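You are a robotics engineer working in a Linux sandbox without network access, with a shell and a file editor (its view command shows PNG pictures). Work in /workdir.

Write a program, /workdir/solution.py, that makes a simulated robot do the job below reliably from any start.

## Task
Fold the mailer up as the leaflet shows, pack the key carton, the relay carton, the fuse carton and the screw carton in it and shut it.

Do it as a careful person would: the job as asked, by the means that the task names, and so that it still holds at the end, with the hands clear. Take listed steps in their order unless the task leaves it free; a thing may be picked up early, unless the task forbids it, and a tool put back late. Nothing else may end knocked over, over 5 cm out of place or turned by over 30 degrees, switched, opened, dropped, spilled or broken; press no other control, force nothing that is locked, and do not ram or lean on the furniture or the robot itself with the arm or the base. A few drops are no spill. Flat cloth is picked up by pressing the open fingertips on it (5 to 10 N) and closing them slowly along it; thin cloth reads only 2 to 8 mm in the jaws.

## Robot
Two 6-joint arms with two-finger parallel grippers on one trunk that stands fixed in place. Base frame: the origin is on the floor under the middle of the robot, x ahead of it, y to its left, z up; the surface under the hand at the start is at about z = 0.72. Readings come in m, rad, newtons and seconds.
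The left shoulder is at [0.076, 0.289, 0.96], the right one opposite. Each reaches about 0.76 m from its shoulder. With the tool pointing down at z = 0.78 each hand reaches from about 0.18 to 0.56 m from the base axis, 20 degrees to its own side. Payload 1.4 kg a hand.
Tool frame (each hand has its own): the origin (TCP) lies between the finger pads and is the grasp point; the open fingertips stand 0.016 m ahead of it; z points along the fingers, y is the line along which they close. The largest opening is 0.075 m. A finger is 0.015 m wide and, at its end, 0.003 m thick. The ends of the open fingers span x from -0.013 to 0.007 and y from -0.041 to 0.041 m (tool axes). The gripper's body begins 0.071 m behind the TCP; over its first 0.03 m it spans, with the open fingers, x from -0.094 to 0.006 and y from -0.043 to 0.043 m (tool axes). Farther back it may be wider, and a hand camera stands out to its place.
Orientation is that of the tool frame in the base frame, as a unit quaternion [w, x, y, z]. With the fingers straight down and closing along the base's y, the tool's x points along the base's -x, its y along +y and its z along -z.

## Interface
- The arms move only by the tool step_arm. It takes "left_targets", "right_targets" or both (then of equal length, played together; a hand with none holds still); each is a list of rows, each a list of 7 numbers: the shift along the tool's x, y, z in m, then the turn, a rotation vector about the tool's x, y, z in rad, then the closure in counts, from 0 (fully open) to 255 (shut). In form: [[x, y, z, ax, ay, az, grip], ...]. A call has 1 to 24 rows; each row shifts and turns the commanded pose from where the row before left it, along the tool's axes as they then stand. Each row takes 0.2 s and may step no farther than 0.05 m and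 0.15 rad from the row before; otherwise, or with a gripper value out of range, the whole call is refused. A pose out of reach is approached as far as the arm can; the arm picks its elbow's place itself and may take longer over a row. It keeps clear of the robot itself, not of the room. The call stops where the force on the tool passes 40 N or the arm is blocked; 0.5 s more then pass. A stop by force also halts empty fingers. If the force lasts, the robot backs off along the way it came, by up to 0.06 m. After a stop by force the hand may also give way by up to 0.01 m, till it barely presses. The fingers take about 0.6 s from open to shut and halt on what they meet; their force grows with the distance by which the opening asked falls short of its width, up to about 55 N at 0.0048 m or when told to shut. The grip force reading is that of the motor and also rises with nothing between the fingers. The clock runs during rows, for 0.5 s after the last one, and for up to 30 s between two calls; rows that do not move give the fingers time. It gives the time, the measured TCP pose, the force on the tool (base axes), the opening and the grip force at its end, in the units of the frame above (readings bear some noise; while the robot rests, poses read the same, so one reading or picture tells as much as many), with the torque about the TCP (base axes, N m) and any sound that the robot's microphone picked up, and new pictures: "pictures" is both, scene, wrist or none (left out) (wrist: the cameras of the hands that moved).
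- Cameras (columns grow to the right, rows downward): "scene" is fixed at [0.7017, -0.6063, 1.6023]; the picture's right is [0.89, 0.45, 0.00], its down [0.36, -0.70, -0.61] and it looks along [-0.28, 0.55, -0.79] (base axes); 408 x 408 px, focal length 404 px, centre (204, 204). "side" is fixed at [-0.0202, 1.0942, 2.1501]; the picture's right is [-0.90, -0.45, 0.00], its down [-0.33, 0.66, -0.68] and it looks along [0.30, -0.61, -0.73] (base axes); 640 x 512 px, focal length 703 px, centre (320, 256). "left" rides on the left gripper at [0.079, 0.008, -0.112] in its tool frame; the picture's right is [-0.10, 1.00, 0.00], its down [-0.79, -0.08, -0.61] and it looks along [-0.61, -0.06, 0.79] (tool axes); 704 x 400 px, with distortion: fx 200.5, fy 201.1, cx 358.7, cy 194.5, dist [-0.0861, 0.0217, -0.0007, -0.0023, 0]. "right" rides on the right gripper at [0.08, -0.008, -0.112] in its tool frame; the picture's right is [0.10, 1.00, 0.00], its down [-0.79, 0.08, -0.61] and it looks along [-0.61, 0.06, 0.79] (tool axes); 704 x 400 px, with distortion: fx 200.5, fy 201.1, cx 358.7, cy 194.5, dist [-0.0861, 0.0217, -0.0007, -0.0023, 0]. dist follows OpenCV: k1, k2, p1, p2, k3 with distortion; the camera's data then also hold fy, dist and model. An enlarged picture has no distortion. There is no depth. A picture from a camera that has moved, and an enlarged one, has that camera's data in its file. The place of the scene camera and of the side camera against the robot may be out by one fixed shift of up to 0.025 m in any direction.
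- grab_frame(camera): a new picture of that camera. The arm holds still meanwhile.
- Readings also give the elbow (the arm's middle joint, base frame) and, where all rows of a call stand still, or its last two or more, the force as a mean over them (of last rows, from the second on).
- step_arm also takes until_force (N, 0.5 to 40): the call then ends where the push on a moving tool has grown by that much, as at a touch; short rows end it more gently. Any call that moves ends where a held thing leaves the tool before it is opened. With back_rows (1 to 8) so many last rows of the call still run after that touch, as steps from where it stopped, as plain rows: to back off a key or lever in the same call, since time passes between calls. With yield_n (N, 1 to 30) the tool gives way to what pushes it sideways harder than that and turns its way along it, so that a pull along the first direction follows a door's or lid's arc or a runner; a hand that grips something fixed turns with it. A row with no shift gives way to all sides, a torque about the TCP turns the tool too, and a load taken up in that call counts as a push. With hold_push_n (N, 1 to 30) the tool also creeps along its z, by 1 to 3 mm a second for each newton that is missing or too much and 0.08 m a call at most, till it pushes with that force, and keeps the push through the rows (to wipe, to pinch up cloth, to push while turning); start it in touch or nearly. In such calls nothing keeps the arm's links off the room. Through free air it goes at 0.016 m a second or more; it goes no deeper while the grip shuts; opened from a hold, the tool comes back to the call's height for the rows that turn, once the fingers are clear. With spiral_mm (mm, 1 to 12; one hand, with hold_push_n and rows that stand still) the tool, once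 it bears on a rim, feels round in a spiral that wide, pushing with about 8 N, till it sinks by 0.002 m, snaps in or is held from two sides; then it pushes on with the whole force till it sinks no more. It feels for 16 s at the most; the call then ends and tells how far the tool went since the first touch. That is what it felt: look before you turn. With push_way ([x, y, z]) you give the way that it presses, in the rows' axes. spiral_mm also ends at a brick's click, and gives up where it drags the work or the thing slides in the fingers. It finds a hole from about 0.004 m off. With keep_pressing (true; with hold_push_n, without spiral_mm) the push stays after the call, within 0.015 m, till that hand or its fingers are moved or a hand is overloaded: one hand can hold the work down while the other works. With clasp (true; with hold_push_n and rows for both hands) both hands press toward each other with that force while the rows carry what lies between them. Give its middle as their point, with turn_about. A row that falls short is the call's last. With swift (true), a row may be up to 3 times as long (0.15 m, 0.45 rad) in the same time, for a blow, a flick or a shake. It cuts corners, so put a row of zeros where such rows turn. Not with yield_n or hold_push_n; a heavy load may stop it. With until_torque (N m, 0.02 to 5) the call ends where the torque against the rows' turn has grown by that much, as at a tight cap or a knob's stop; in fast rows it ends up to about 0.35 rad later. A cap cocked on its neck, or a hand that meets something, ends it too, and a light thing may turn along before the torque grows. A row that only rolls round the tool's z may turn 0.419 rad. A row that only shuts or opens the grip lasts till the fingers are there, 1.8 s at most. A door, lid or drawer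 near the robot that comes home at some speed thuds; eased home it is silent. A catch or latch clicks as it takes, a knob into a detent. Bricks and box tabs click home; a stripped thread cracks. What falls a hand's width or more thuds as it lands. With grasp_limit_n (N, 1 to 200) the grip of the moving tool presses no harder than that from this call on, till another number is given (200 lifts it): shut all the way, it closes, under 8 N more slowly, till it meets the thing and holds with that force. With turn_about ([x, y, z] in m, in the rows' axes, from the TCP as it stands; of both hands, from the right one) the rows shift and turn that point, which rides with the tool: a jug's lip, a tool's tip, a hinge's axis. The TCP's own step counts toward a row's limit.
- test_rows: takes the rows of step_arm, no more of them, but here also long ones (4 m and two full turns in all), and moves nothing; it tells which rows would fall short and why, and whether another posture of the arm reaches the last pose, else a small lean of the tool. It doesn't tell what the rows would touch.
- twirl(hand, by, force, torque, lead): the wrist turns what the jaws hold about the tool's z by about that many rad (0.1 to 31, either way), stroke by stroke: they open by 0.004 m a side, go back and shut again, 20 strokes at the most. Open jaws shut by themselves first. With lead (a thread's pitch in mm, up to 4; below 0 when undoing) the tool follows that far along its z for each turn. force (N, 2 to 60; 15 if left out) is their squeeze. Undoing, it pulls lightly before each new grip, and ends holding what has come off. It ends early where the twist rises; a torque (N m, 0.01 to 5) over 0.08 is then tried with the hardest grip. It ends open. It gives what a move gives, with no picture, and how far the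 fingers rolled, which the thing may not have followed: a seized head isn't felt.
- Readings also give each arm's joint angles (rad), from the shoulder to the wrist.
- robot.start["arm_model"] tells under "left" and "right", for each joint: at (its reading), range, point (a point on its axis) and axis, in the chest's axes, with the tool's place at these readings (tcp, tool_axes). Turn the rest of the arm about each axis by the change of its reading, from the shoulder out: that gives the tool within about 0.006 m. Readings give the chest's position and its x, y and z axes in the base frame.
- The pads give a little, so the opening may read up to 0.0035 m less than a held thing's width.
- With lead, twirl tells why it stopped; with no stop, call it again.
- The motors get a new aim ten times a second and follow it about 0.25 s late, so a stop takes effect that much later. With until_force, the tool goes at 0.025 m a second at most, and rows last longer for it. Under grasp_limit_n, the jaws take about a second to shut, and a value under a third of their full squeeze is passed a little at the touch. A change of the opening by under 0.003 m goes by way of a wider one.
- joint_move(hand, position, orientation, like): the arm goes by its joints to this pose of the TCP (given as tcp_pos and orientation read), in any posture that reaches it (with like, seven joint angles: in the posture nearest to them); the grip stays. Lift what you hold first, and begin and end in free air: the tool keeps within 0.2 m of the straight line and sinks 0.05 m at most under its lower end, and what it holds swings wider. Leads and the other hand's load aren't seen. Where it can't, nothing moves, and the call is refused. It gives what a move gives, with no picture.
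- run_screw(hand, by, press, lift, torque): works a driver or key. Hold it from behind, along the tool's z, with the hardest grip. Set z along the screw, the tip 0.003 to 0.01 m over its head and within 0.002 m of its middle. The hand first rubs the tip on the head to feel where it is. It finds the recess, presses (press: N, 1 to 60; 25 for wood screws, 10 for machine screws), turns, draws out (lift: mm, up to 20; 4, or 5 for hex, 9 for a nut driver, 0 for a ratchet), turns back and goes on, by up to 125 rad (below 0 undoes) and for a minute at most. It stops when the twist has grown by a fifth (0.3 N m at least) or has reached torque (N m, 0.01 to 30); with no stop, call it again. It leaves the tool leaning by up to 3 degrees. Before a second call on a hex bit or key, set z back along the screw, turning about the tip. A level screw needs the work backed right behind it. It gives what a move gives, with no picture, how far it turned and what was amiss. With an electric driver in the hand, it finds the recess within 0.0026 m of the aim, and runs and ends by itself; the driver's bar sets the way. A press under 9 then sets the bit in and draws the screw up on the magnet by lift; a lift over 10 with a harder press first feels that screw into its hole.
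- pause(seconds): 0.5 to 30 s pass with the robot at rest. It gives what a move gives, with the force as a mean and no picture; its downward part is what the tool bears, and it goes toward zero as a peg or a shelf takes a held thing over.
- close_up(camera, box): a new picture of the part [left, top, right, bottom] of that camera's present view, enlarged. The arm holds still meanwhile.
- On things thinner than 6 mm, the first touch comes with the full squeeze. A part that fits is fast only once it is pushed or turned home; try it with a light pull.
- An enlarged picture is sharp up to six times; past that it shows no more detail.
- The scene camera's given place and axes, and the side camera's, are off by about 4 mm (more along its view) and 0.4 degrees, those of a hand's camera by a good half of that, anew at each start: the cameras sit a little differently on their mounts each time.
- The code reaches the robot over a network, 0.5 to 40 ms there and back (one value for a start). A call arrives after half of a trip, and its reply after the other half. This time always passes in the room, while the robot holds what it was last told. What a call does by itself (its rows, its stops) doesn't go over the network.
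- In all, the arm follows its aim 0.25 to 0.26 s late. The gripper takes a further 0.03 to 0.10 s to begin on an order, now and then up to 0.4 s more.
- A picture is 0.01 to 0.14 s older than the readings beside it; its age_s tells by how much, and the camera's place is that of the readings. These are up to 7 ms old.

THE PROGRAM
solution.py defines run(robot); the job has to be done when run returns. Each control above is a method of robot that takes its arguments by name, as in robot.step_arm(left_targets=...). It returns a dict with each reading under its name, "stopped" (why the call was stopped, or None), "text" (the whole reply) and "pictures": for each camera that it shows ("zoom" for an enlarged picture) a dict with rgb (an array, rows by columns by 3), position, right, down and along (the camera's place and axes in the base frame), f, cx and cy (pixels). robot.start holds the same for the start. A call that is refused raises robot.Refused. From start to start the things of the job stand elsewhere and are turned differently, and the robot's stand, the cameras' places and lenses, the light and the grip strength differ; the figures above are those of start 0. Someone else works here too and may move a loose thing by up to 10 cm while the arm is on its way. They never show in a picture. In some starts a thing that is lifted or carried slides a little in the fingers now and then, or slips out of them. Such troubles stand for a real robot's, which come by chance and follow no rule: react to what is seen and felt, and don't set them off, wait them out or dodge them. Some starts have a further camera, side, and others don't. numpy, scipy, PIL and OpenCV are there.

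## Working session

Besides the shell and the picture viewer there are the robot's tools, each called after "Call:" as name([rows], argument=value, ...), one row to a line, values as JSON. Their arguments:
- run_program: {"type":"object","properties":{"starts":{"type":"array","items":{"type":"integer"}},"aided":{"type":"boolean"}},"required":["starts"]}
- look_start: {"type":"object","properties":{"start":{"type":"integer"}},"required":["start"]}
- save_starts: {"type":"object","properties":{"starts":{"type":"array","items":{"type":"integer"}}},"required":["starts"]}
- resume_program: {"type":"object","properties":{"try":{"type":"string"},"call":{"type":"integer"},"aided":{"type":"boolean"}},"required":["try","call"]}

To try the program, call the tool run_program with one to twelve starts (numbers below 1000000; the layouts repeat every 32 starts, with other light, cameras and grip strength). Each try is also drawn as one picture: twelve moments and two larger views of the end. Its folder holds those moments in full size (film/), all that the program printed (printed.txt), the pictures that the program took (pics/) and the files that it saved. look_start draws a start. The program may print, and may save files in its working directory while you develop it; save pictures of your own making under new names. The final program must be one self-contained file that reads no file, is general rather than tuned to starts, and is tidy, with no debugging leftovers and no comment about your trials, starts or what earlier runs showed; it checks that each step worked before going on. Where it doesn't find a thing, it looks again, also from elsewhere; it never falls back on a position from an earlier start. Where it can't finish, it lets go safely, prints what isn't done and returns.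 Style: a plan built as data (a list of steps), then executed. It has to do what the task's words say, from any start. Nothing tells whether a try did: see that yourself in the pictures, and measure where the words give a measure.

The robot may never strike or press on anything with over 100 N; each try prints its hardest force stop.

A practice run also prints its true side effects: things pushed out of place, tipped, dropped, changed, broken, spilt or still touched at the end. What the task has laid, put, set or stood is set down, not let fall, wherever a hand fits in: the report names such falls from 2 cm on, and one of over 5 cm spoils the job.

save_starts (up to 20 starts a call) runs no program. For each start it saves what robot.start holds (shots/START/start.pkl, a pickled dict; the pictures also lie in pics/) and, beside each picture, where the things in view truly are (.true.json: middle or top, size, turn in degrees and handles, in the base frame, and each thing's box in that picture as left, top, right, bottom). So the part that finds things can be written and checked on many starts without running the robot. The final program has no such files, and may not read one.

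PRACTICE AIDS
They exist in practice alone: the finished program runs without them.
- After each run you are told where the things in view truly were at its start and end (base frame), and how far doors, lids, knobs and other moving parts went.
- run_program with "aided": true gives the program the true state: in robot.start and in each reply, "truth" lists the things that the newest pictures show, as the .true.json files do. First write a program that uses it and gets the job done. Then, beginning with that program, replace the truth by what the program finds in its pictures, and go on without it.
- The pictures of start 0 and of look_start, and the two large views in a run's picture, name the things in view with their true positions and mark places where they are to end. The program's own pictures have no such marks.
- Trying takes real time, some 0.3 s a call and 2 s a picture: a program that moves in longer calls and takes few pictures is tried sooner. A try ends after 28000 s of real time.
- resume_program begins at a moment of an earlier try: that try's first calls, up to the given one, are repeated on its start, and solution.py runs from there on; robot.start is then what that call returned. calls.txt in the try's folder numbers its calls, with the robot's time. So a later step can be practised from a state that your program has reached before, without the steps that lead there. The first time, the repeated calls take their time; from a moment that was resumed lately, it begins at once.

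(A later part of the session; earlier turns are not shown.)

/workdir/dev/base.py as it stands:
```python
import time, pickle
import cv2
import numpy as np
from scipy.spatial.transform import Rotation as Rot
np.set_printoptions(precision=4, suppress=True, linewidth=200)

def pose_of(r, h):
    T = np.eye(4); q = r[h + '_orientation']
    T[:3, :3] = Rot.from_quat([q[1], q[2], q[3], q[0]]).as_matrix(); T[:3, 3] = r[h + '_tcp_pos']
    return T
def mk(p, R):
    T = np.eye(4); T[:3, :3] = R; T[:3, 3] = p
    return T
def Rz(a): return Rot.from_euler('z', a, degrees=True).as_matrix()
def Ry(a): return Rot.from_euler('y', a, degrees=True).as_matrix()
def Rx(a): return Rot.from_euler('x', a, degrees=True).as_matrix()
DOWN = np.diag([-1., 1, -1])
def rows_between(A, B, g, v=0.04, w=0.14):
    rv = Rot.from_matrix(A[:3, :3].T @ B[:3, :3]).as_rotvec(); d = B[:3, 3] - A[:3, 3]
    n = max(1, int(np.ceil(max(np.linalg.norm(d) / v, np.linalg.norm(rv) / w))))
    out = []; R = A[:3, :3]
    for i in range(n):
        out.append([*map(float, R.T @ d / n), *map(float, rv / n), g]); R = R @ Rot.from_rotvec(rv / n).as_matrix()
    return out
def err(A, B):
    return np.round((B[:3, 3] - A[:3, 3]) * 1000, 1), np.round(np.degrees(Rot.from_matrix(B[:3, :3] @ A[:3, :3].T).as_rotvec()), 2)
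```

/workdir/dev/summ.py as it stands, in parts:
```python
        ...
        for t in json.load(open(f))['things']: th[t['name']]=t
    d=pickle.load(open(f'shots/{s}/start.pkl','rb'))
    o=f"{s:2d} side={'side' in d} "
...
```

View /workdir/v/a.png

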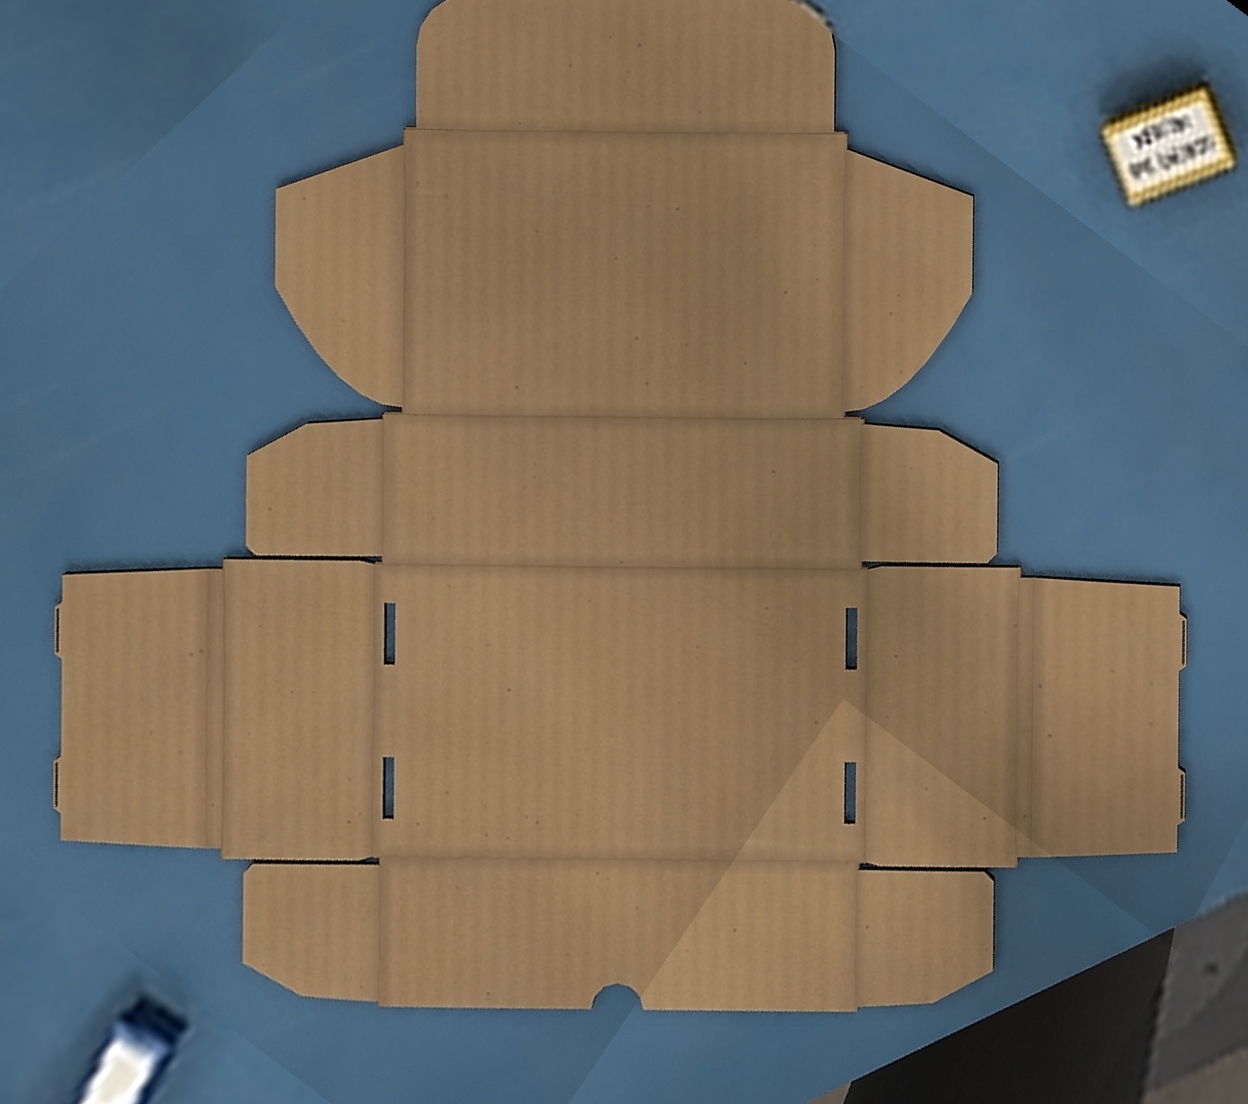

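View /workdir/v/b.png

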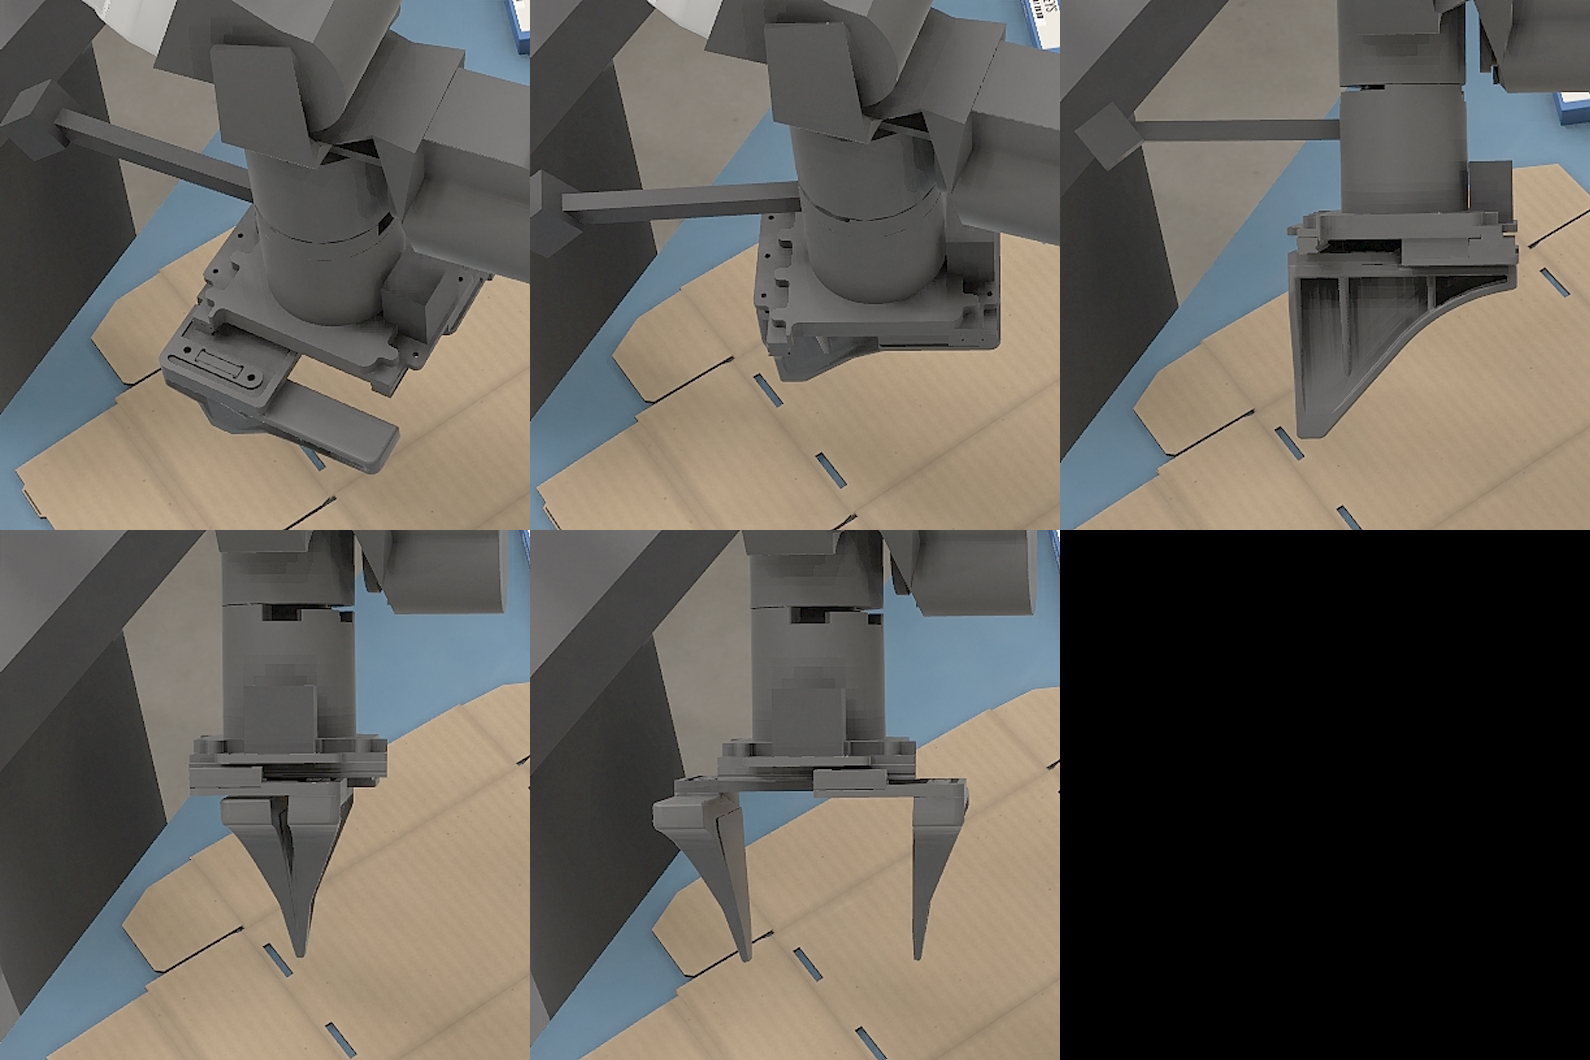

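```bash
cd /workdir; cat > dev/exp.py <<'E'
import sys; sys.path.insert(0,'/workdir/dev')
from base import *
import json
SH={'mailer':'M','mailer front wall':'F','mailer back wall':'B','mailer lid':'lid','mailer tuck flap':'tuck'}
def short(n):
    if n in SH: return SH[n]
    return ''.join(w[0] for w in n.split()[1:]) if n.startswith('mailer ') else n[:3]
def tool(z, fin):
    z=np.array(z,float); z/=np.linalg.norm(z); x=-np.array(fin,float); x-=z*(x@z); x/=np.linalg.norm(x)
    return np.column_stack([x,np.cross(z,x),z])
TIP=np.array([-0.003,0,0.016])
class X:
    def __init__(s, robot, state=None):
        s.robot=robot; s.r=robot.start
        s.cmd={h:pose_of(s.r,h) for h in ('left','right')}; s.g={'left':0,'right':0}; s.n=0
        s.th={}; s.upd(s.r); s.setM()
    def upd(s,r):
        s.r=r if 'left_tcp_pos' in r else s.r
        s.new={t['name']:t for t in r.get('truth',[])}; s.th.update(s.new)
    def setM(s):
        if 'mailer' in s.th:
            m=s.th['mailer']; s.M=mk([*m['centre'][:2],0.72],Rz(m['yaw']))
    def P(s,p,R,tip=TIP):
        Rw=s.M[:3,:3]@R
        return mk(s.M[:3,:3]@np.array(p)/1e3+s.M[:3,3]-Rw@tip,Rw)
    def tip(s,h,T=None):
        T=pose_of(s.r,h) if T is None else T
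        return s.M[:3,:3].T@(T[:3,3]+T[:3,:3]@TIP-s.M[:3,3])*1e3
    def go(s,left=None,right=None,gl=None,gr=None,v=0.04,w=0.14,tag='',pic=None,hold=0,**kw):
        rows={}
        for h,path,g in (('left',left,gl),('right',right,gr)):
            if g is not None: s.g[h]=g
            if path is None:
                if g is None: continue
                path=s.cmd[h]
            if not isinstance(path,list): path=[path]
            rr=[]; A=s.cmd[h]
            for B in path: rr+=rows_between(A,B,s.g[h],v,w); A=B
            rows[h]=rr; s.cmd[h]=A
        n=max(len(x) for x in rows.values())+hold
        for h in rows: rows[h]+=[[0]*6+[s.g[h]]]*(n-len(rows[h]))
        for i in range(0,n,24):
            k=dict(kw)
            if pic and i+24>=n: k['pictures']=pic
            r=s.robot.step_arm(**{h+'_targets':rows[h][i:i+24] for h in rows},**k); s.upd(r)
            if r['stopped']:
                for h in rows: s.cmd[h]=pose_of(r,h)
                break
        o=f"{tag} t={r['t']} "
        for h in rows:
            o+=f"{h[0].upper()} tip{np.round(s.tip(h)).astype(int).tolist()} e{np.round(s.tip(h)-s.tip(h,s.cmd[h])).astype(int).tolist()} F{np.round(s.M[:3,:3].T@r[h+'_force']).astype(int).tolist()} "
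        if r['stopped']: o+='STOP '+r['stopped'][:150]
        extra=[l for l in r['text'].split('\n') if not l.startswith(('left','right','t:','chest'))]
        if extra: o+=' | '+' '.join(extra)[:200]
        if pic: o+=s.angles()
        print(o); return r
    def angles(s):
        o=' '+' '.join(f"{short(n)}={t['now']:.0f}" for n,t in sorted(s.new.items()) if 'now' in t and abs(t['now'])>0.6)
        if 'mailer' in s.new:
            m=s.new['mailer']; o+=f" M{np.round(s.M[:3,:3].T@(np.array(m['centre'])-s.M[:3,3])*1e3).astype(int).tolist()},{m['yaw']:.0f},{m['tilt']}"
        return o
    def look(s,cam='scene',tag=''):
        r=s.robot.grab_frame(camera=cam); s.upd(r); print(tag,'look',s.angles()); return r
    def zoom(s,name,p,half=30,cam='scene'):
        c=s.cam0[cam] if hasattr(s,'cam0') else s.robot.start['pictures'][cam]
        d=s.M[:3,:3]@np.array(p)/1e3+s.M[:3,3]-c['position']
        u=np.array([d@c['right'],d@c['down']])/(d@c['along'])*c['f']+[c['cx'],c['cy']]
        r=s.robot.close_up(camera=cam,box=[int(u[0]-half),int(u[1]-half),int(u[0]+half),int(u[1]+half)])
        s.upd(r); cv2.imwrite(name+'.png',r['pictures']['zoom']['rgb'][:,:,::-1]); print(name,s.angles())
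def sd(a): return np.sin(np.radians(a))
def cd(a): return np.cos(np.radians(a))
E
cat > dev/mont.py <<'E'
import sys,glob,cv2,numpy as np,os
# usage: mont.py pattern cols scale [rundir]
pat=sys.argv[1]; cols=int(sys.argv[2]); sc=float(sys.argv[3])
run=sys.argv[4] if len(sys.argv)>4 else max(glob.glob('/workdir/runs/*'),key=lambda p:int(os.path.basename(p).split('_')[0]))
fs=sum([sorted(glob.glob(run+'/'+p)) for p in pat.split(',')],[])
ims=[]
for f in fs:
    im=cv2.imread(f); im=(255*(im/255.)**0.8).astype(np.uint8); im=cv2.resize(im,None,fx=sc,fy=sc,interpolation=cv2.INTER_AREA if sc<1 else cv2.INTER_CUBIC)
    cv2.putText(im,os.path.basename(f)[:-4],(3,14),0,0.5,(0,255,255),1); ims.append(im)
H=max(i.shape[0] for i in ims); W=max(i.shape[1] for i in ims)
o=np.zeros((H*((len(ims)+cols-1)//cols),W*cols,3),np.uint8)
for k,i in enumerate(ims): o[k//cols*H:k//cols*H+i.shape[0],k%cols*W:k%cols*W+i.shape[1]]=i
cv2.imwrite('/workdir/v/a.png',o); print(run,len(ims),o.shape)
E
cat > solution.py <<'E'
import sys; sys.path.insert(0,'/workdir/dev')
from exp import *
def run(robot):
    x=X(robot); P=x.P
    RL=tool([sd(20),0,-cd(20)],[0,1,0])
    RR=tool([-sd(25),0,-cd(25)],[0,1,0])
    x.go(left=P([-40,0,60],RL),right=P([255,0,50],RR),gl=255,gr=255,tag='pre')
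    x.go(left=P([-40,0,15],RL),right=P([255,0,15],RR),tag='low')
    x.go(left=P([-40,0,-20],RL),until_force=6,tag='touch')
    x.go(left=P(x.tip('left')+[0,0,-8],RL),tag='press')
    x.go(right=P([255,0,-20],RR),until_force=5,tag='touch')
    z0=x.tip('right')[2]
    x.zoom('z0',[233,0,5],20)
    x.go(right=P([226,0,z0-1],RR),v=0.005,tag='push')
    x.zoom('z1',[233,0,5],20)
    x.go(right=P([220,0,z0+12],RR),v=0.003,tag='lift')
    x.zoom('z2',[233,0,5],20)
    x.go(right=P([200,0,z0+25],RR),v=0.005,tag='lift',pic='scene')
    x.go(right=P([150,0,z0+35],RR),v=0.01,tag='lift',pic='scene')
    x.go(right=P([105,0,z0+45],RR),v=0.01,tag='90',pic='scene')
    x.zoom('z3',[103,0,35],60)
    x.go(right=P([170,0,z0+45],RR),v=0.01,tag='back',pic='scene')
    x.go(right=P([250,0,z0+20],RR),v=0.02,tag='back',pic='scene')
    x.zoom('z4',[103,0,35],60)
    robot.pause(seconds=10); x.look()
E
```

```text
(no output)
```

Call:
run_program(starts=[0], aided=true)

```text
start 0: the program ran to its end; ended at 30 s after 19 calls; force stops 0; side effects: none; picture: runs/005_start0/film.png
truly, at the start (base frame, m): mailer middle [0.413, -0.1, 0.721], turned -116.0 degrees; key carton middle [0.341, 0.182, 0.728], turned -53.0 degrees; mailer inside top [0.417, -0.102, 0.723], turned -116.0 degrees; relay carton middle [0.41, 0.356, 0.73], turned -89.0 degrees; fuse carton middle [0.385, -0.458, 0.728], turned 119.0 degrees; screw carton middle [0.531, -0.413, 0.728], turned 86.0 degrees; mailer right outer wall middle [0.354, -0.222, 0.721], turned to 0.0 degrees (shut 90.0, open 0.0); mailer right wall top middle [0.338, -0.253, 0.721], turned to 0.0 degrees (shut 90.0, open 0.0); mailer left front ear middle [0.387, 0.054, 0.721], turned to -0.0 degrees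 (shut 90.0, open 0.0); mailer right front ear middle [0.275, -0.174, 0.721], turned to -0.0 degrees (shut 90.0, open 0.0); mailer right inner wall middle [0.323, -0.284, 0.721], turned to 0.0 degrees (shut 90.0, open 0.0); mailer right back ear middle [0.439, -0.255, 0.721], turned to 0.0 degrees (shut 90.0, open 0.0); mailer front wall middle [0.33, -0.059, 0.721], turned to 0.0 degrees (shut 90.0, open 0.0); mailer left outer wall middle [0.473, 0.021, 0.721], turned to 0.0 degrees (shut 90.0, open 0.0); mailer left wall top middle [0.488, 0.052, 0.721], turned to 0.0 degrees (shut 90.0, open 0.0); mailer back wall middle [0.497, -0.142, 0.721], turned to -0.0 degrees (shut 90.0, open 0.0)
truly, at the end (base frame, m): mailer middle [0.415, -0.096, 0.722], turned -117.0 degrees; key carton middle [0.341, 0.182, 0.728], turned -53.0 degrees; mailer inside top [0.419, -0.098, 0.723], turned -117.0 degrees; relay carton middle [0.41, 0.356, 0.73], turned -89.0 degrees; fuse carton middle [0.385, -0.458, 0.728], turned 119.0 degrees; screw carton middle [0.531, -0.413, 0.728], turned 86.0 degrees; mailer right inner wall middle [0.323, -0.279, 0.722], turned to -0.0 degrees (shut 90.0, open 0.0); mailer left outer wall middle [0.476, 0.024, 0.722], turned to 0.0 degrees (shut 90.0, open 0.0); mailer right wall top middle [0.339, -0.248, 0.722], turned to -0.0 degrees (shut 90.0, open 0.0); mailer front wall middle [0.332, -0.055, 0.722], turned to 0.0 degrees (shut 90.0, open 0.0); mailer left front ear middle [0.391, 0.059, 0.722], turned to 0.0 degrees (shut 90.0, open 0.0); mailer back wall middle [0.498, -0.138, 0.722], turned to -0.0 degrees (shut 90.0, open 0.0); mailer left wall top middle [0.492, 0.055, 0.722], turned to 0.0 degrees (shut 90.0, open 0.0); mailer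 left back ear middle [0.554, -0.024, 0.722], turned to 0.0 degrees (shut 90.0, open 0.0); mailer right outer wall middle [0.354, -0.217, 0.722], turned to 0.0 degrees (shut 90.0, open 0.0); mailer left inner wall middle [0.507, 0.086, 0.722], turned to 0.0 degrees (shut 90.0, open 0.0)
truly, parts that move: mailer right outer wall turns from 90 (shut) to 0 (open) degrees: 0 at the start, 0 to 0 on the way, 0 at the end; mailer right wall top turns from 90 (shut) to 0 (open) degrees: 0 at the start, 0 to 0 on the way, -0 at the end; mailer left front ear turns from 90 (shut) to 0 (open) degrees: -0 at the start, -0 to -0 on the way, 0 at the end; mailer right front ear turns from 90 (shut) to 0 (open) degrees: -0 at the start, -0 to -0 on the way, 0 at the end; mailer right inner wall turns from 90 (shut) to 0 (open) degrees: 0 at the start, 0 to 0 on the way, -0 at the end; mailer right back ear turns from 90 (shut) to 0 (open) degrees: 0 at the start, 0 to 0 on the way, 0 at the end; mailer front wall turns from 90 (shut) to 0 (open) degrees: 0 at the start, 0 to 0 on the way, 0 at the end; mailer left outer wall turns from 90 (shut) to 0 (open) degrees: 0 at the start, 0 to 0 on the way, 0 at the end
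pre t=2.0 L tip[-46, -8, 62] e[-6, -8, 2] F[-1, -2, 0] R tip[257, 3, 52] e[2, 3, 2] F[0, 0, 0] 
low t=2.9 L tip[-45, -6, 24] e[-5, -6, 9] F[-1, -5, 0] R tip[257, 0, 14] e[2, 0, -1] F[-1, 0, 1] 
touch t=5.0 L tip[-45, -5, 9] e[0, 0, 0] F[0, 1, -1] STOP stopped in row 1 (left hand): the force on the tool changed by as much as was asked; the commanded pose now lies on the row's line, as far along as th | stopped in row 1 (left hand): the force on the tool changed by as much as was asked; the commanded pose now lies on the row's line, as far along as the tool got
press t=5.7 L tip[-45, -3, 8] e[0, 2, 8] F[0, -5, 2] 
touch t=7.3 R tip[257, -1, 1] e[0, 0, 0] F[-1, 0, 0] STOP stopped in row 1 (right hand): the force on the tool changed by as much as was asked; the commanded pose now lies on the row's line, as far along as t | stopped in row 1 (right hand): the force on the tool changed by as much as was asked; the commanded pose now lies on the row's line, as far along as the tool got
z0   M[0, 0, 1],-116,0
push t=9.3 R tip[239, 2, 0] e[13, 2, 0] F[8, 0, 9] 
z1   M[0, 0, 1],-116,0
lift t=10.9 R tip[224, 2, 8] e[4, 2, -5] F[0, 0, -2] 
z2   M[-4, 0, 2],-117,0
lift t=12.4 R tip[204, -2, 21] e[4, -2, -5] F[-1, 0, 0]   M[-4, 0, 2],-117,0
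lift t=14.2 R tip[152, -6, 31] e[2, -6, -5] F[0, 0, 0]   M[-4, 0, 2],-117,0
90 t=15.7 R tip[107, -3, 42] e[2, -3, -4] F[1, -1, 0]   M[-4, 0, 2],-117,0
z3   M[-4, 0, 2],-117,0
back t=17.7 R tip[169, 1, 42] e[-1, 1, -4] F[-1, 1, -1]   M[-4, 0, 2],-117,0
back t=19.3 R tip[249, 4, 22] e[-1, 4, 1] F[0, -1, 0]   M[-4, 0, 2],-117,0
z4   M[-4, 0, 2],-117,0
 look   M[-4, 0, 2],-117,0
```

```bash
cd /workdir; python3 dev/mont.py 'z*.png' 3 1; cat runs/005*/printed.txt | head -12
```

```text
/workdir/runs/005_start0 5 (816, 1224, 3)
pre t=2.0 L tip[-46, -8, 62] e[-6, -8, 2] F[-1, -2, 0] R tip[257, 3, 52] e[2, 3, 2] F[0, 0, 0] 
low t=2.9 L tip[-45, -6, 24] e[-5, -6, 9] F[-1, -5, 0] R tip[257, 0, 14] e[2, 0, -1] F[-1, 0, 1] 
touch t=5.0 L tip[-45, -5, 9] e[0, 0, 0] F[0, 1, -1] STOP stopped in row 1 (left hand): the force on the tool changed by as much as was asked; the commanded pose now lies on the row's line, as far along as th | stopped in row 1 (left hand): the force on the tool changed by as much as was asked; the commanded pose now lies on the row's line, as far along as the tool got
press t=5.7 L tip[-45, -3, 8] e[0, 2, 8] F[0, -5, 2] 
touch t=7.3 R tip[257, -1, 1] e[0, 0, 0] F[-1, 0, 0] STOP stopped in row 1 (right hand): the force on the tool changed by as much as was asked; the commanded pose now lies on the row's line, as far along as t | stopped in row 1 (right hand): the force on the tool changed by as much as was asked; the commanded pose now lies on the row's line, as far along as the tool got
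z0   M[0, 0, 1],-116,0
push t=9.3 R tip[239, 2, 0] e[13, 2, 0] F[8, 0, 9] 
z1   M[0, 0, 1],-116,0
lift t=10.9 R tip[224, 2, 8] e[4, 2, -5] F[0, 0, -2] 
z2   M[-4, 0, 2],-117,0
lift t=12.4 R tip[204, -2, 21] e[4, -2, -5] F[-1, 0, 0]   M[-4, 0, 2],-117,0
lift t=14.2 R tip[152, -6, 31] e[2, -6, -5] F[0, 0, 0]   M[-4, 0, 2],-117,0
```

View /workdir/v/a.png

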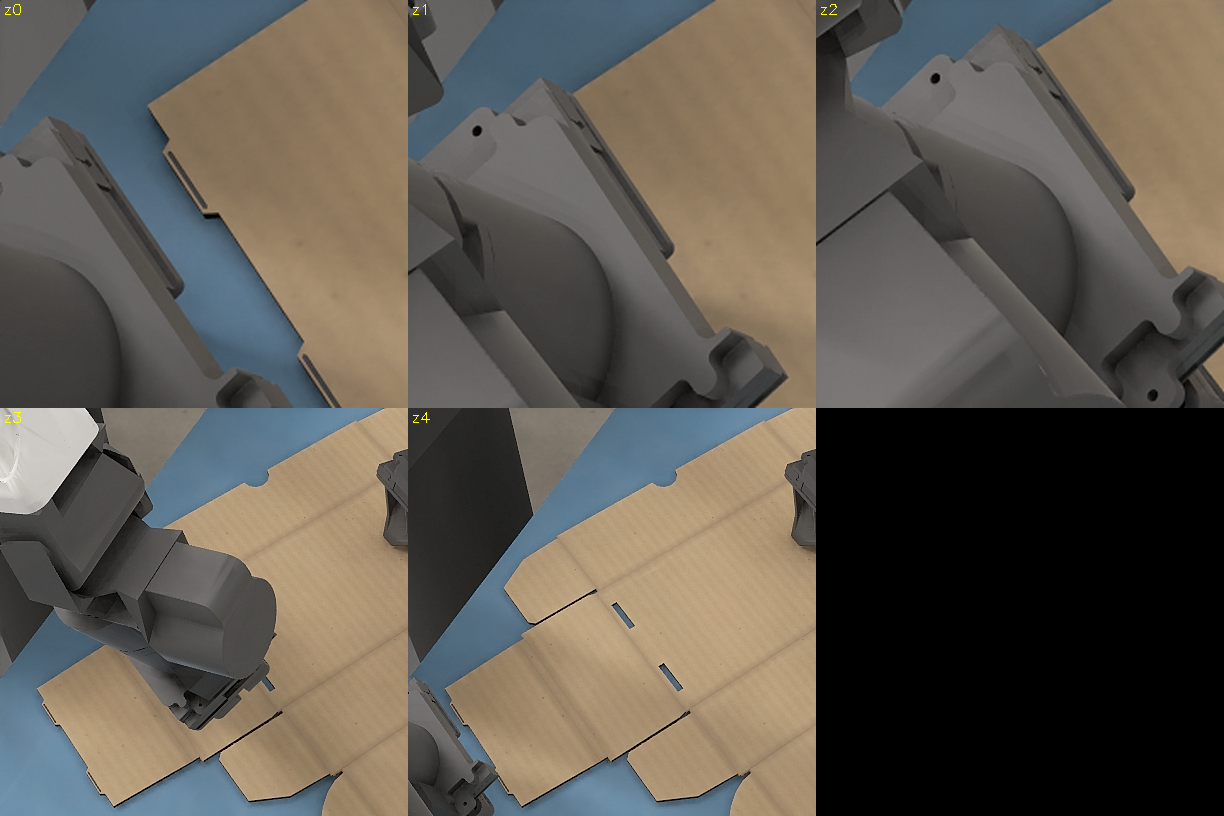

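```bash
cd /workdir; python3 - <<'E'
s=open('dev/exp.py').read()
s=s.replace("o+='STOP '+r['stopped'][:150]","o+='STOP '+r['stopped'][11:70]").replace("('left','right','t:','chest')","('left','right','t:','chest','stopped')")
s=s.replace("def sd(a)","""    def wz(s,name,h,box=[230,90,470,270]):
        r=s.robot.close_up(camera=h,box=box); s.upd(r); cv2.imwrite(name+'.png',r['pictures']['zoom']['rgb'][:,:,::-1]); print(name,s.angles())
def sd(a)""")
open('dev/exp.py','w').write(s)
E
cat > solution.py <<'E'
import sys; sys.path.insert(0,'/workdir/dev')
from exp import *
def run(robot):
    x=X(robot); P=x.P
    RL=tool([sd(20),0,-cd(20)],[0,1,0])
    RR=tool([-sd(45),0,-cd(45)],[0,1,0])
    t=np.array([-0.003,-0.0115,0.016])
    x.go(left=P([-30,0,60],RL),right=P([255,0,50],RR,t),gl=255,gr=187,tag='pre')
    x.go(left=P([-30,0,15],RL),right=P([255,0,15],RR,t),tag='low')
    x.go(left=P([-30,0,-25],RL),right=P([255,0,-5],RR,t),v=0.008,tag='press')
    x.wz('z0','right')
    x.go(right=P([235,0,-5],RR,t),v=0.005,tag='push')
    x.wz('z1','right')
    x.go(right=P([215,0,-5],RR,t),v=0.005,tag='push')
    x.wz('z2','right')
    x.go(right=P([210,0,12],RR,t),v=0.003,tag='lift')
    x.wz('z3','right')
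    x.go(right=P([190,0,30],RR,t),v=0.005,tag='lift',pic='scene')
    x.wz('z4','right')
    x.zoom('z5',[103,0,35],60)
E
```

```text
(no output)
```

Call:
run_program(starts=[0], aided=true)

```text
start 0: the program ran to its end; ended at 10 s after 13 calls; force stops 0; side effects: none; picture: runs/006_start0/film.png
truly, at the start (base frame, m): mailer middle [0.413, -0.1, 0.721], turned -116.0 degrees; key carton middle [0.341, 0.182, 0.728], turned -53.0 degrees; mailer inside top [0.417, -0.102, 0.723], turned -116.0 degrees; relay carton middle [0.41, 0.356, 0.73], turned -89.0 degrees; fuse carton middle [0.385, -0.458, 0.728], turned 119.0 degrees; screw carton middle [0.531, -0.413, 0.728], turned 86.0 degrees; mailer right outer wall middle [0.354, -0.222, 0.721], turned to 0.0 degrees (shut 90.0, open 0.0); mailer right wall top middle [0.338, -0.253, 0.721], turned to 0.0 degrees (shut 90.0, open 0.0); mailer left front ear middle [0.387, 0.054, 0.721], turned to -0.0 degrees (shut 90.0, open 0.0); mailer right front ear middle [0.275, -0.174, 0.721], turned to -0.0 degrees (shut 90.0, open 0.0); mailer right inner wall middle [0.323, -0.284, 0.721], turned to 0.0 degrees (shut 90.0, open 0.0); mailer right back ear middle [0.439, -0.255, 0.721], turned to 0.0 degrees (shut 90.0, open 0.0); mailer front wall middle [0.33, -0.059, 0.721], turned to 0.0 degrees (shut 90.0, open 0.0); mailer left outer wall middle [0.473, 0.021, 0.721], turned to 0.0 degrees (shut 90.0, open 0.0); mailer left wall top middle [0.488, 0.052, 0.721], turned to 0.0 degrees (shut 90.0, open 0.0); mailer back wall middle [0.497, -0.142, 0.721], turned to -0.0 degrees (shut 90.0, open 0.0)
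truly, at the end (base frame, m): mailer middle [0.413, -0.1, 0.721], turned -116.0 degrees; key carton middle [0.341, 0.182, 0.728], turned -53.0 degrees; mailer inside top [0.417, -0.102, 0.723], turned -116.0 degrees; relay carton middle [0.41, 0.356, 0.73], turned -89.0 degrees; fuse carton middle [0.385, -0.458, 0.728], turned 119.0 degrees; screw carton middle [0.531, -0.413, 0.728], turned 86.0 degrees; mailer left outer wall middle [0.473, 0.021, 0.721], turned to 0.0 degrees (shut 90.0, open 0.0); mailer front wall middle [0.33, -0.059, 0.721], turned to 0.0 degrees (shut 90.0, open 0.0); mailer right inner wall middle [0.323, -0.284, 0.721], turned to 0.0 degrees (shut 90.0, open 0.0); mailer right wall top middle [0.338, -0.253, 0.721], turned to 0.0 degrees (shut 90.0, open 0.0); mailer left front ear middle [0.387, 0.054, 0.721], turned to -0.0 degrees (shut 90.0, open 0.0); mailer right outer wall middle [0.354, -0.222, 0.721], turned to 0.0 degrees (shut 90.0, open 0.0); mailer left wall top middle [0.488, 0.052, 0.721], turned to 0.0 degrees (shut 90.0, open 0.0); mailer back wall middle [0.497, -0.142, 0.721], turned to -0.0 degrees (shut 90.0, open 0.0); mailer left back ear middle [0.552, -0.027, 0.721], turned to 0.0 degrees (shut 90.0, open 0.0); mailer right front ear middle [0.275, -0.174, 0.721], turned to -0.0 degrees (shut 90.0, open 0.0)
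truly, parts that move: mailer right outer wall turns from 90 (shut) to 0 (open) degrees: 0 at the start, 0 to 0 on the way, 0 at the end; mailer right wall top turns from 90 (shut) to 0 (open) degrees: 0 at the start, 0 to 0 on the way, 0 at the end; mailer left front ear turns from 90 (shut) to 0 (open) degrees: -0 at the start, -0 to -0 on the way, -0 at the end; mailer right front ear turns from 90 (shut) to 0 (open) degrees: -0 at the start, -0 to -0 on the way, -0 at the end; mailer right inner wall turns from 90 (shut) to 0 (open) degrees: 0 at the start, 0 to 0 on the way, 0 at the end; mailer right back ear turns from 90 (shut) to 0 (open) degrees: 0 at the start, 0 to 0 on the way, 0 at the end; mailer front wall turns from 90 (shut) to 0 (open) degrees: 0 at the start, 0 to 0 on the way, 0 at the end; mailer left outer wall turns from 90 (shut) to 0 (open) degrees: 0 at the start, 0 to 0 on the way, 0 at the end
pre t=2.2 L tip[-36, -1, 73] e[-6, -1, 13] F[-1, -3, 1] R tip[247, -4, 57] e[0, -4, -1] F[0, -1, 1] 
low t=2.9 L tip[-39, -18, 31] e[-9, -18, 16] F[0, 2, -1] R tip[247, -4, 56] e[0, -4, 33] F[-1, 0, 1] 
press t=3.7 L tip[-39, -12, 28] e[-9, -12, 53] F[0, 1, -1] R tip[247, -4, 56] e[0, -4, 53] F[0, -2, 0] 
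z0   M[0, 0, 1],-116,0
push t=5.0 R tip[229, -1, 54] e[2, -1, 50] F[1, 1, -2] 
z1   M[0, 0, 1],-116,0
push t=6.6 R tip[210, -1, 54] e[3, -1, 50] F[2, 0, -1] 
z2   M[0, 0, 1],-116,0
lift t=8.4 R tip[204, 1, 69] e[3, 1, 49] F[0, 1, -1] 
z3   M[0, 0, 1],-116,0
lift t=10.2 R tip[185, 1, 89] e[3, 1, 51] F[1, 1, 0]   M[0, 0, 1],-116,0
z4   M[0, 0, 1],-116,0
z5   M[0, 0, 1],-116,0
```

```bash
cd /workdir; python3 dev/mont.py 'z*.png' 3 1
```

```text
/workdir/runs/006_start0 6 (816, 2112, 3)
```

View /workdir/v/a.png

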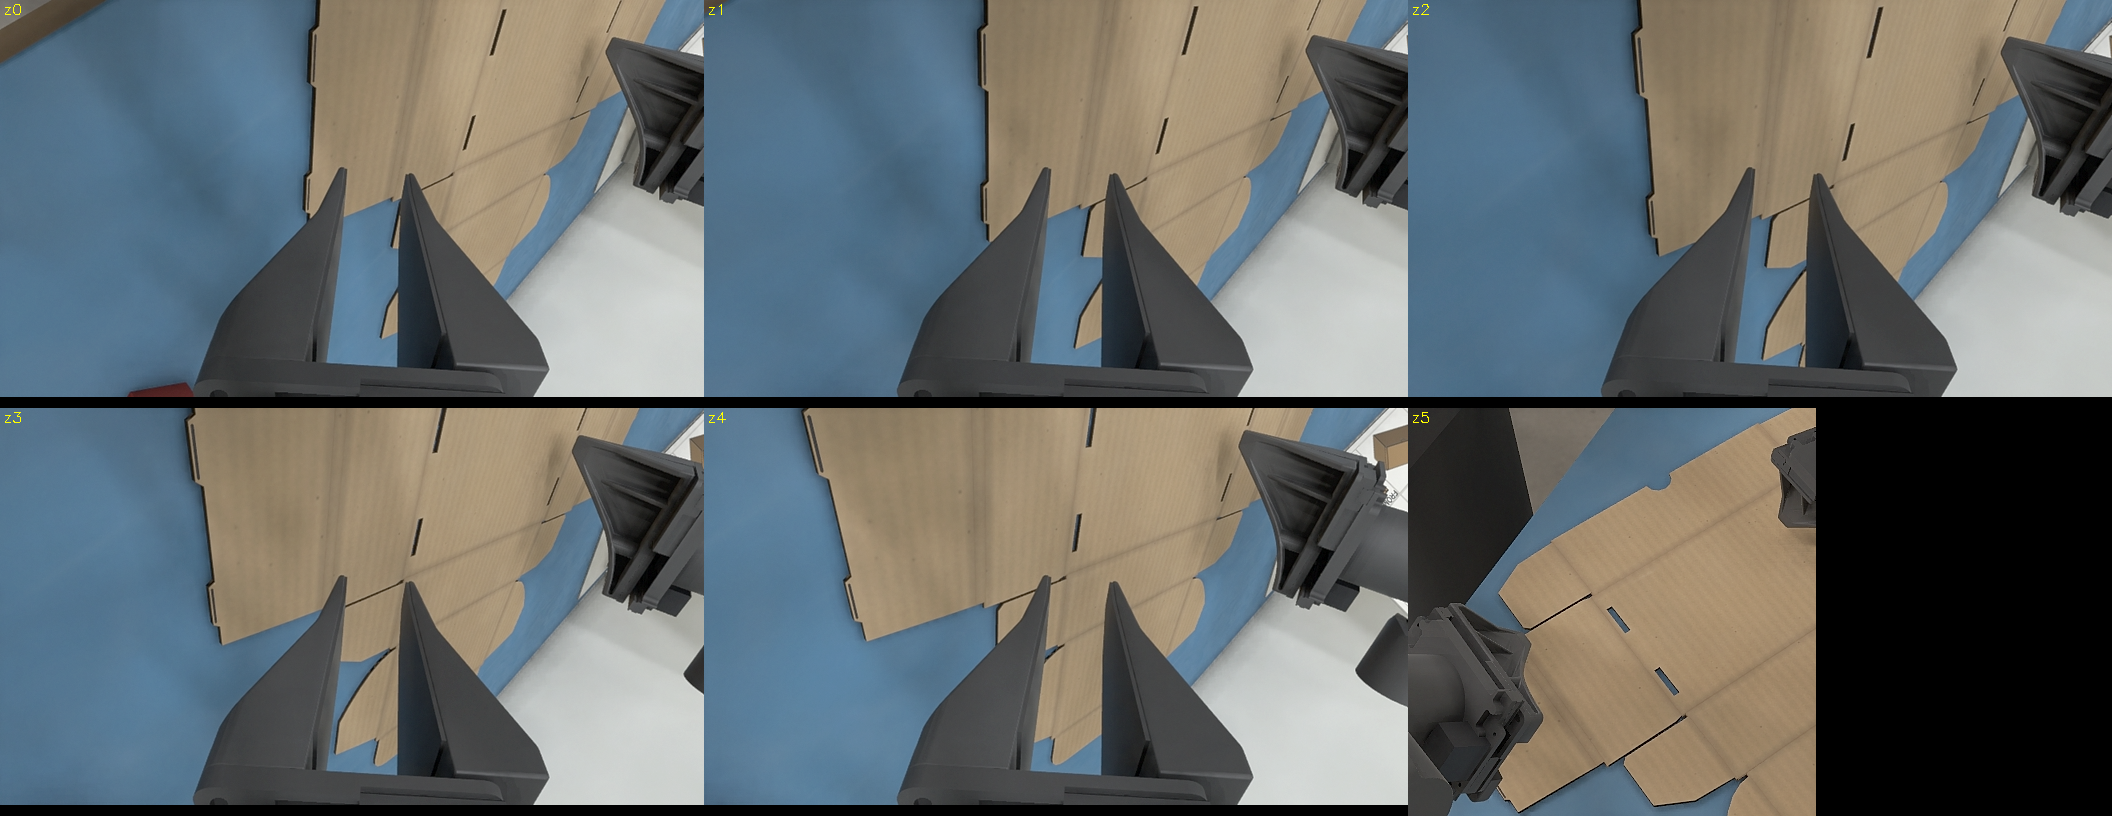

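```bash
cd /workdir; cut -c1-400 runs/006*/calls.txt | head -8; cat >> dev/base.py <<'E'

class Kin:
    """Product-of-exponentials model of one arm."""
    def __init__(s, start, h):
        m = start['arm_model'][h]; k = [0, 1, 3, 4, 5, 6]; c = np.array(start['chest position'])
        s.at = np.array(m['at'])[k]; s.rng = np.array(m['range'])[k]
        s.pt = np.array(m['point'])[k] + c; s.ax = np.array(m['axis'])[k]; s.ax /= np.linalg.norm(s.ax, axis=1)[:, None]
        s.T0 = mk(np.array(m['tcp']) + c, Rot.from_matrix(np.array(m['tool_axes']).T).as_matrix())
        s.K = [np.array([[0, -a[2], a[1]], [a[2], 0, -a[0]], [-a[1], a[0], 0]]) for a in s.ax]
        s.K2 = [k @ k for k in s.K]
    def fk(s, q, full=False):
        R = np.eye(3); p = np.zeros(3); A = []; P = []; Ts = []
        for i in range(6):
            A.append(R @ s.ax[i]); P.append(R @ s.pt[i] + p)
            d = q[i] - s.at[i]; E = np.eye(3) + np.sin(d) * s.K[i] + (1 - np.cos(d)) * s.K2[i]
            p = p + R @ (s.pt[i] - E @ s.pt[i]); R = R @ E; Ts.append(mk(p, R))
        T = Ts[-1] @ s.T0
        return (T, np.array(A), np.array(P), Ts) if full else T
    def jac(s, q):
        T, A, P, _ = s.fk(q, True)
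        return T, np.vstack([np.cross(A, T[:3, 3] - P).T, A.T])
    def ik(s, T, q=None, n=40):
        q = s.at.copy() if q is None else np.array(q)
        for _ in range(n):
            A, J = s.jac(q)
            e = np.r_[T[:3, 3] - A[:3, 3], Rot.from_matrix(T[:3, :3] @ A[:3, :3].T).as_rotvec() * 0.2]; J[3:] *= 0.2
            if np.abs(e).max() < 1e-4: break
            d = J.T @ np.linalg.solve(J @ J.T + 1e-4 * np.eye(6), e); q = q + d * min(1, 0.5 / np.abs(d).max())
        return q, np.abs(e).max()
    def margin(s, q): return np.minimum(q - s.rng[:, 0], s.rng[:, 1] - q)
E
python3 - <<'E'
import sys; sys.path.insert(0,'/workdir/dev')
from exp import *
st=pickle.load(open('shots/0/start.pkl','rb'))
K={h:Kin(st,h) for h in('left','right')}
M=mk([.413,-.1,.72],Rz(-116))
def P(p,R,tip=TIP):
    Rw=M[:3,:3]@R
    return mk(M[:3,:3]@np.array(p)/1e3+M[:3,3]-Rw@tip,Rw)
RL=tool([sd(20),0,-cd(20)],[0,1,0]);RR=tool([-sd(45),0,-cd(45)],[0,1,0])
for h,T in (('left',P([-30,0,60],RL)),('left',P([-30,0,0],RL)),('right',P([255,0,50],RR)),('right',P([255,0,0],RR))):
    q,e=K[h].ik(T); print(h,q,e,K[h].margin(q).min())
for h in K:
    q=np.array([0,0,np.pi/2,0,np.pi/2,0]);T,A,Pp,_=K[h].fk(q,True);print(h,T,A,Pp,sep='\n')
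E
```

```text
1 2.2 s step_arm
2 2.9 s step_arm
3 3.7 s step_arm
4 3.7 s close_up
5 5.0 s step_arm
6 5.1 s close_up
7 6.6 s step_arm
8 6.7 s close_up
left [0.6611 1.4909 0.1461 1.4147 1.2299 0.2259] 0.0037479365556695177 0.11115331076764834
left [0.6612 1.5608 0.2401 1.2568 1.23   0.2237] 0.001273597471162366 0.20518580004298825
right [-0.6341  0.54    2.29    0.4889  0.8015 -0.2524] 8.045992755500997e-06 0.7643315044276058
right [-0.6341  0.7307  2.2788  0.3094  0.8015 -0.2524] 1.1049766844073439e-05 0.7665491535242119
left
[[-0.0001  0.0001  1.      0.5654]
 [ 0.      1.     -0.0001  0.2998]
 [-1.      0.     -0.0001  1.24  ]
 [ 0.      0.      0.      1.    ]]
[[ 0.      0.     -1.    ]
 [ 0.0001  1.      0.    ]
 [ 0.0001  1.     -0.    ]
 [ 0.0001  1.     -0.    ]
 [ 0.     -0.      1.    ]
 [-1.      0.0001  0.0001]]
[[0.0601 0.2999 0.9192]
 [0.0801 0.2998 0.9601]
 [0.0801 0.2999 1.2241]
 [0.3251 0.2998 1.2841]
 [0.399  0.2999 1.3236]
 [0.4344 0.2999 1.2841]]
right
[[-0.0001  0.0001  1.      0.5654]
 [ 0.0001  1.     -0.0001 -0.3002]
 [-1.      0.0001 -0.0001  1.2401]
 [ 0.      0.      0.      1.    ]]
[[ 0.      0.      1.    ]
 [ 0.      1.      0.    ]
 [ 0.      1.      0.    ]
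 [ 0.      1.     -0.    ]
 [-0.0002  0.     -1.    ]
 [ 1.     -0.0001 -0.0001]]
[[ 0.0601 -0.3001  0.9192]
 [ 0.0801 -0.3001  0.9601]
 [ 0.0801 -0.3001  1.2241]
 [ 0.3251 -0.3001  1.2841]
 [ 0.3991 -0.3002  1.3236]
 [ 0.4344 -0.3002  1.2841]]
```

```bash
cd /workdir; cat > dev/layouts.py <<'E'
import pickle,cv2,numpy as np,sys
sys.path.insert(0,'/workdir/dev')
from geo import truth
def proj(c,P):
    d=P-c['position']; z=d@c['along']; x=d@c['right']/z; y=d@c['down']/z
    if 'dist' in c:
        k1,k2,p1,p2,_=c['dist']; r=x*x+y*y; s=1+k1*r+k2*r*r
        x,y=x*s+2*p1*x*y+p2*(r+2*x*x),y*s+p1*(r+2*y*y)+2*p2*x*y
    u=np.stack([x*c['f']+c['cx'],y*c.get('fy',c['f'])+c['cy']],-1); u[z<0]=-100
    return u
S=280
Y,X=np.meshgrid(np.arange(0.7,-0.7,-1/S),np.arange(0.9,0.0,-1/S))
P=np.stack([X,Y,X*0+.722],-1)
ims=[]
for s in range(32):
    pics=pickle.load(open(f'shots/{s}/start.pkl','rb'))['pictures']
    out=np.zeros(X.shape+(3,),np.uint8); best=np.zeros(X.shape)-9
    for n in ('side','scene','left','right'):
        c=pics[n]; u=(proj(c,P)-.5).astype(np.float32); im=cv2.remap(c['rgb'],u[...,0],u[...,1],cv2.INTER_LINEAR)
        H,W=c['rgb'].shape[:2]; m=(u>0).all(-1)&(u[...,0]<W-1)&(u[...,1]<H-1)
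        hsv=cv2.cvtColor(im,cv2.COLOR_RGB2HSV)
        sc=(hsv[...,1]>70)*(hsv[...,2]>50)*2.+{'side':0.3,'scene':.2,'left':.1,'right':.1}[n]; m&=sc>best; out[m]=im[m]; best[m]=sc[m]
    for x in (.2,.3,.4,.5,.6): cv2.line(out,(int(.68*S),int((.9-x)*S)),(int(.72*S),int((.9-x)*S)),(255,255,0),1)
    for y in (.3,-.3): cv2.circle(out,(int((.7-y)*S),int(.84*S)),int(.5*S),(255,0,255),1)
    cv2.putText(out,str(s),(3,20),0,.7,(255,255,0),2); ims.append(out)
for k,n in ((0,'a'),(16,'b')): cv2.imwrite(f'v/{n}.png',np.vstack([np.hstack(ims[k+i*4:k+i*4+4]) for i in range(4)])[:,:,::-1])
E
python3 dev/layouts.py
```

```text
(no output)
```

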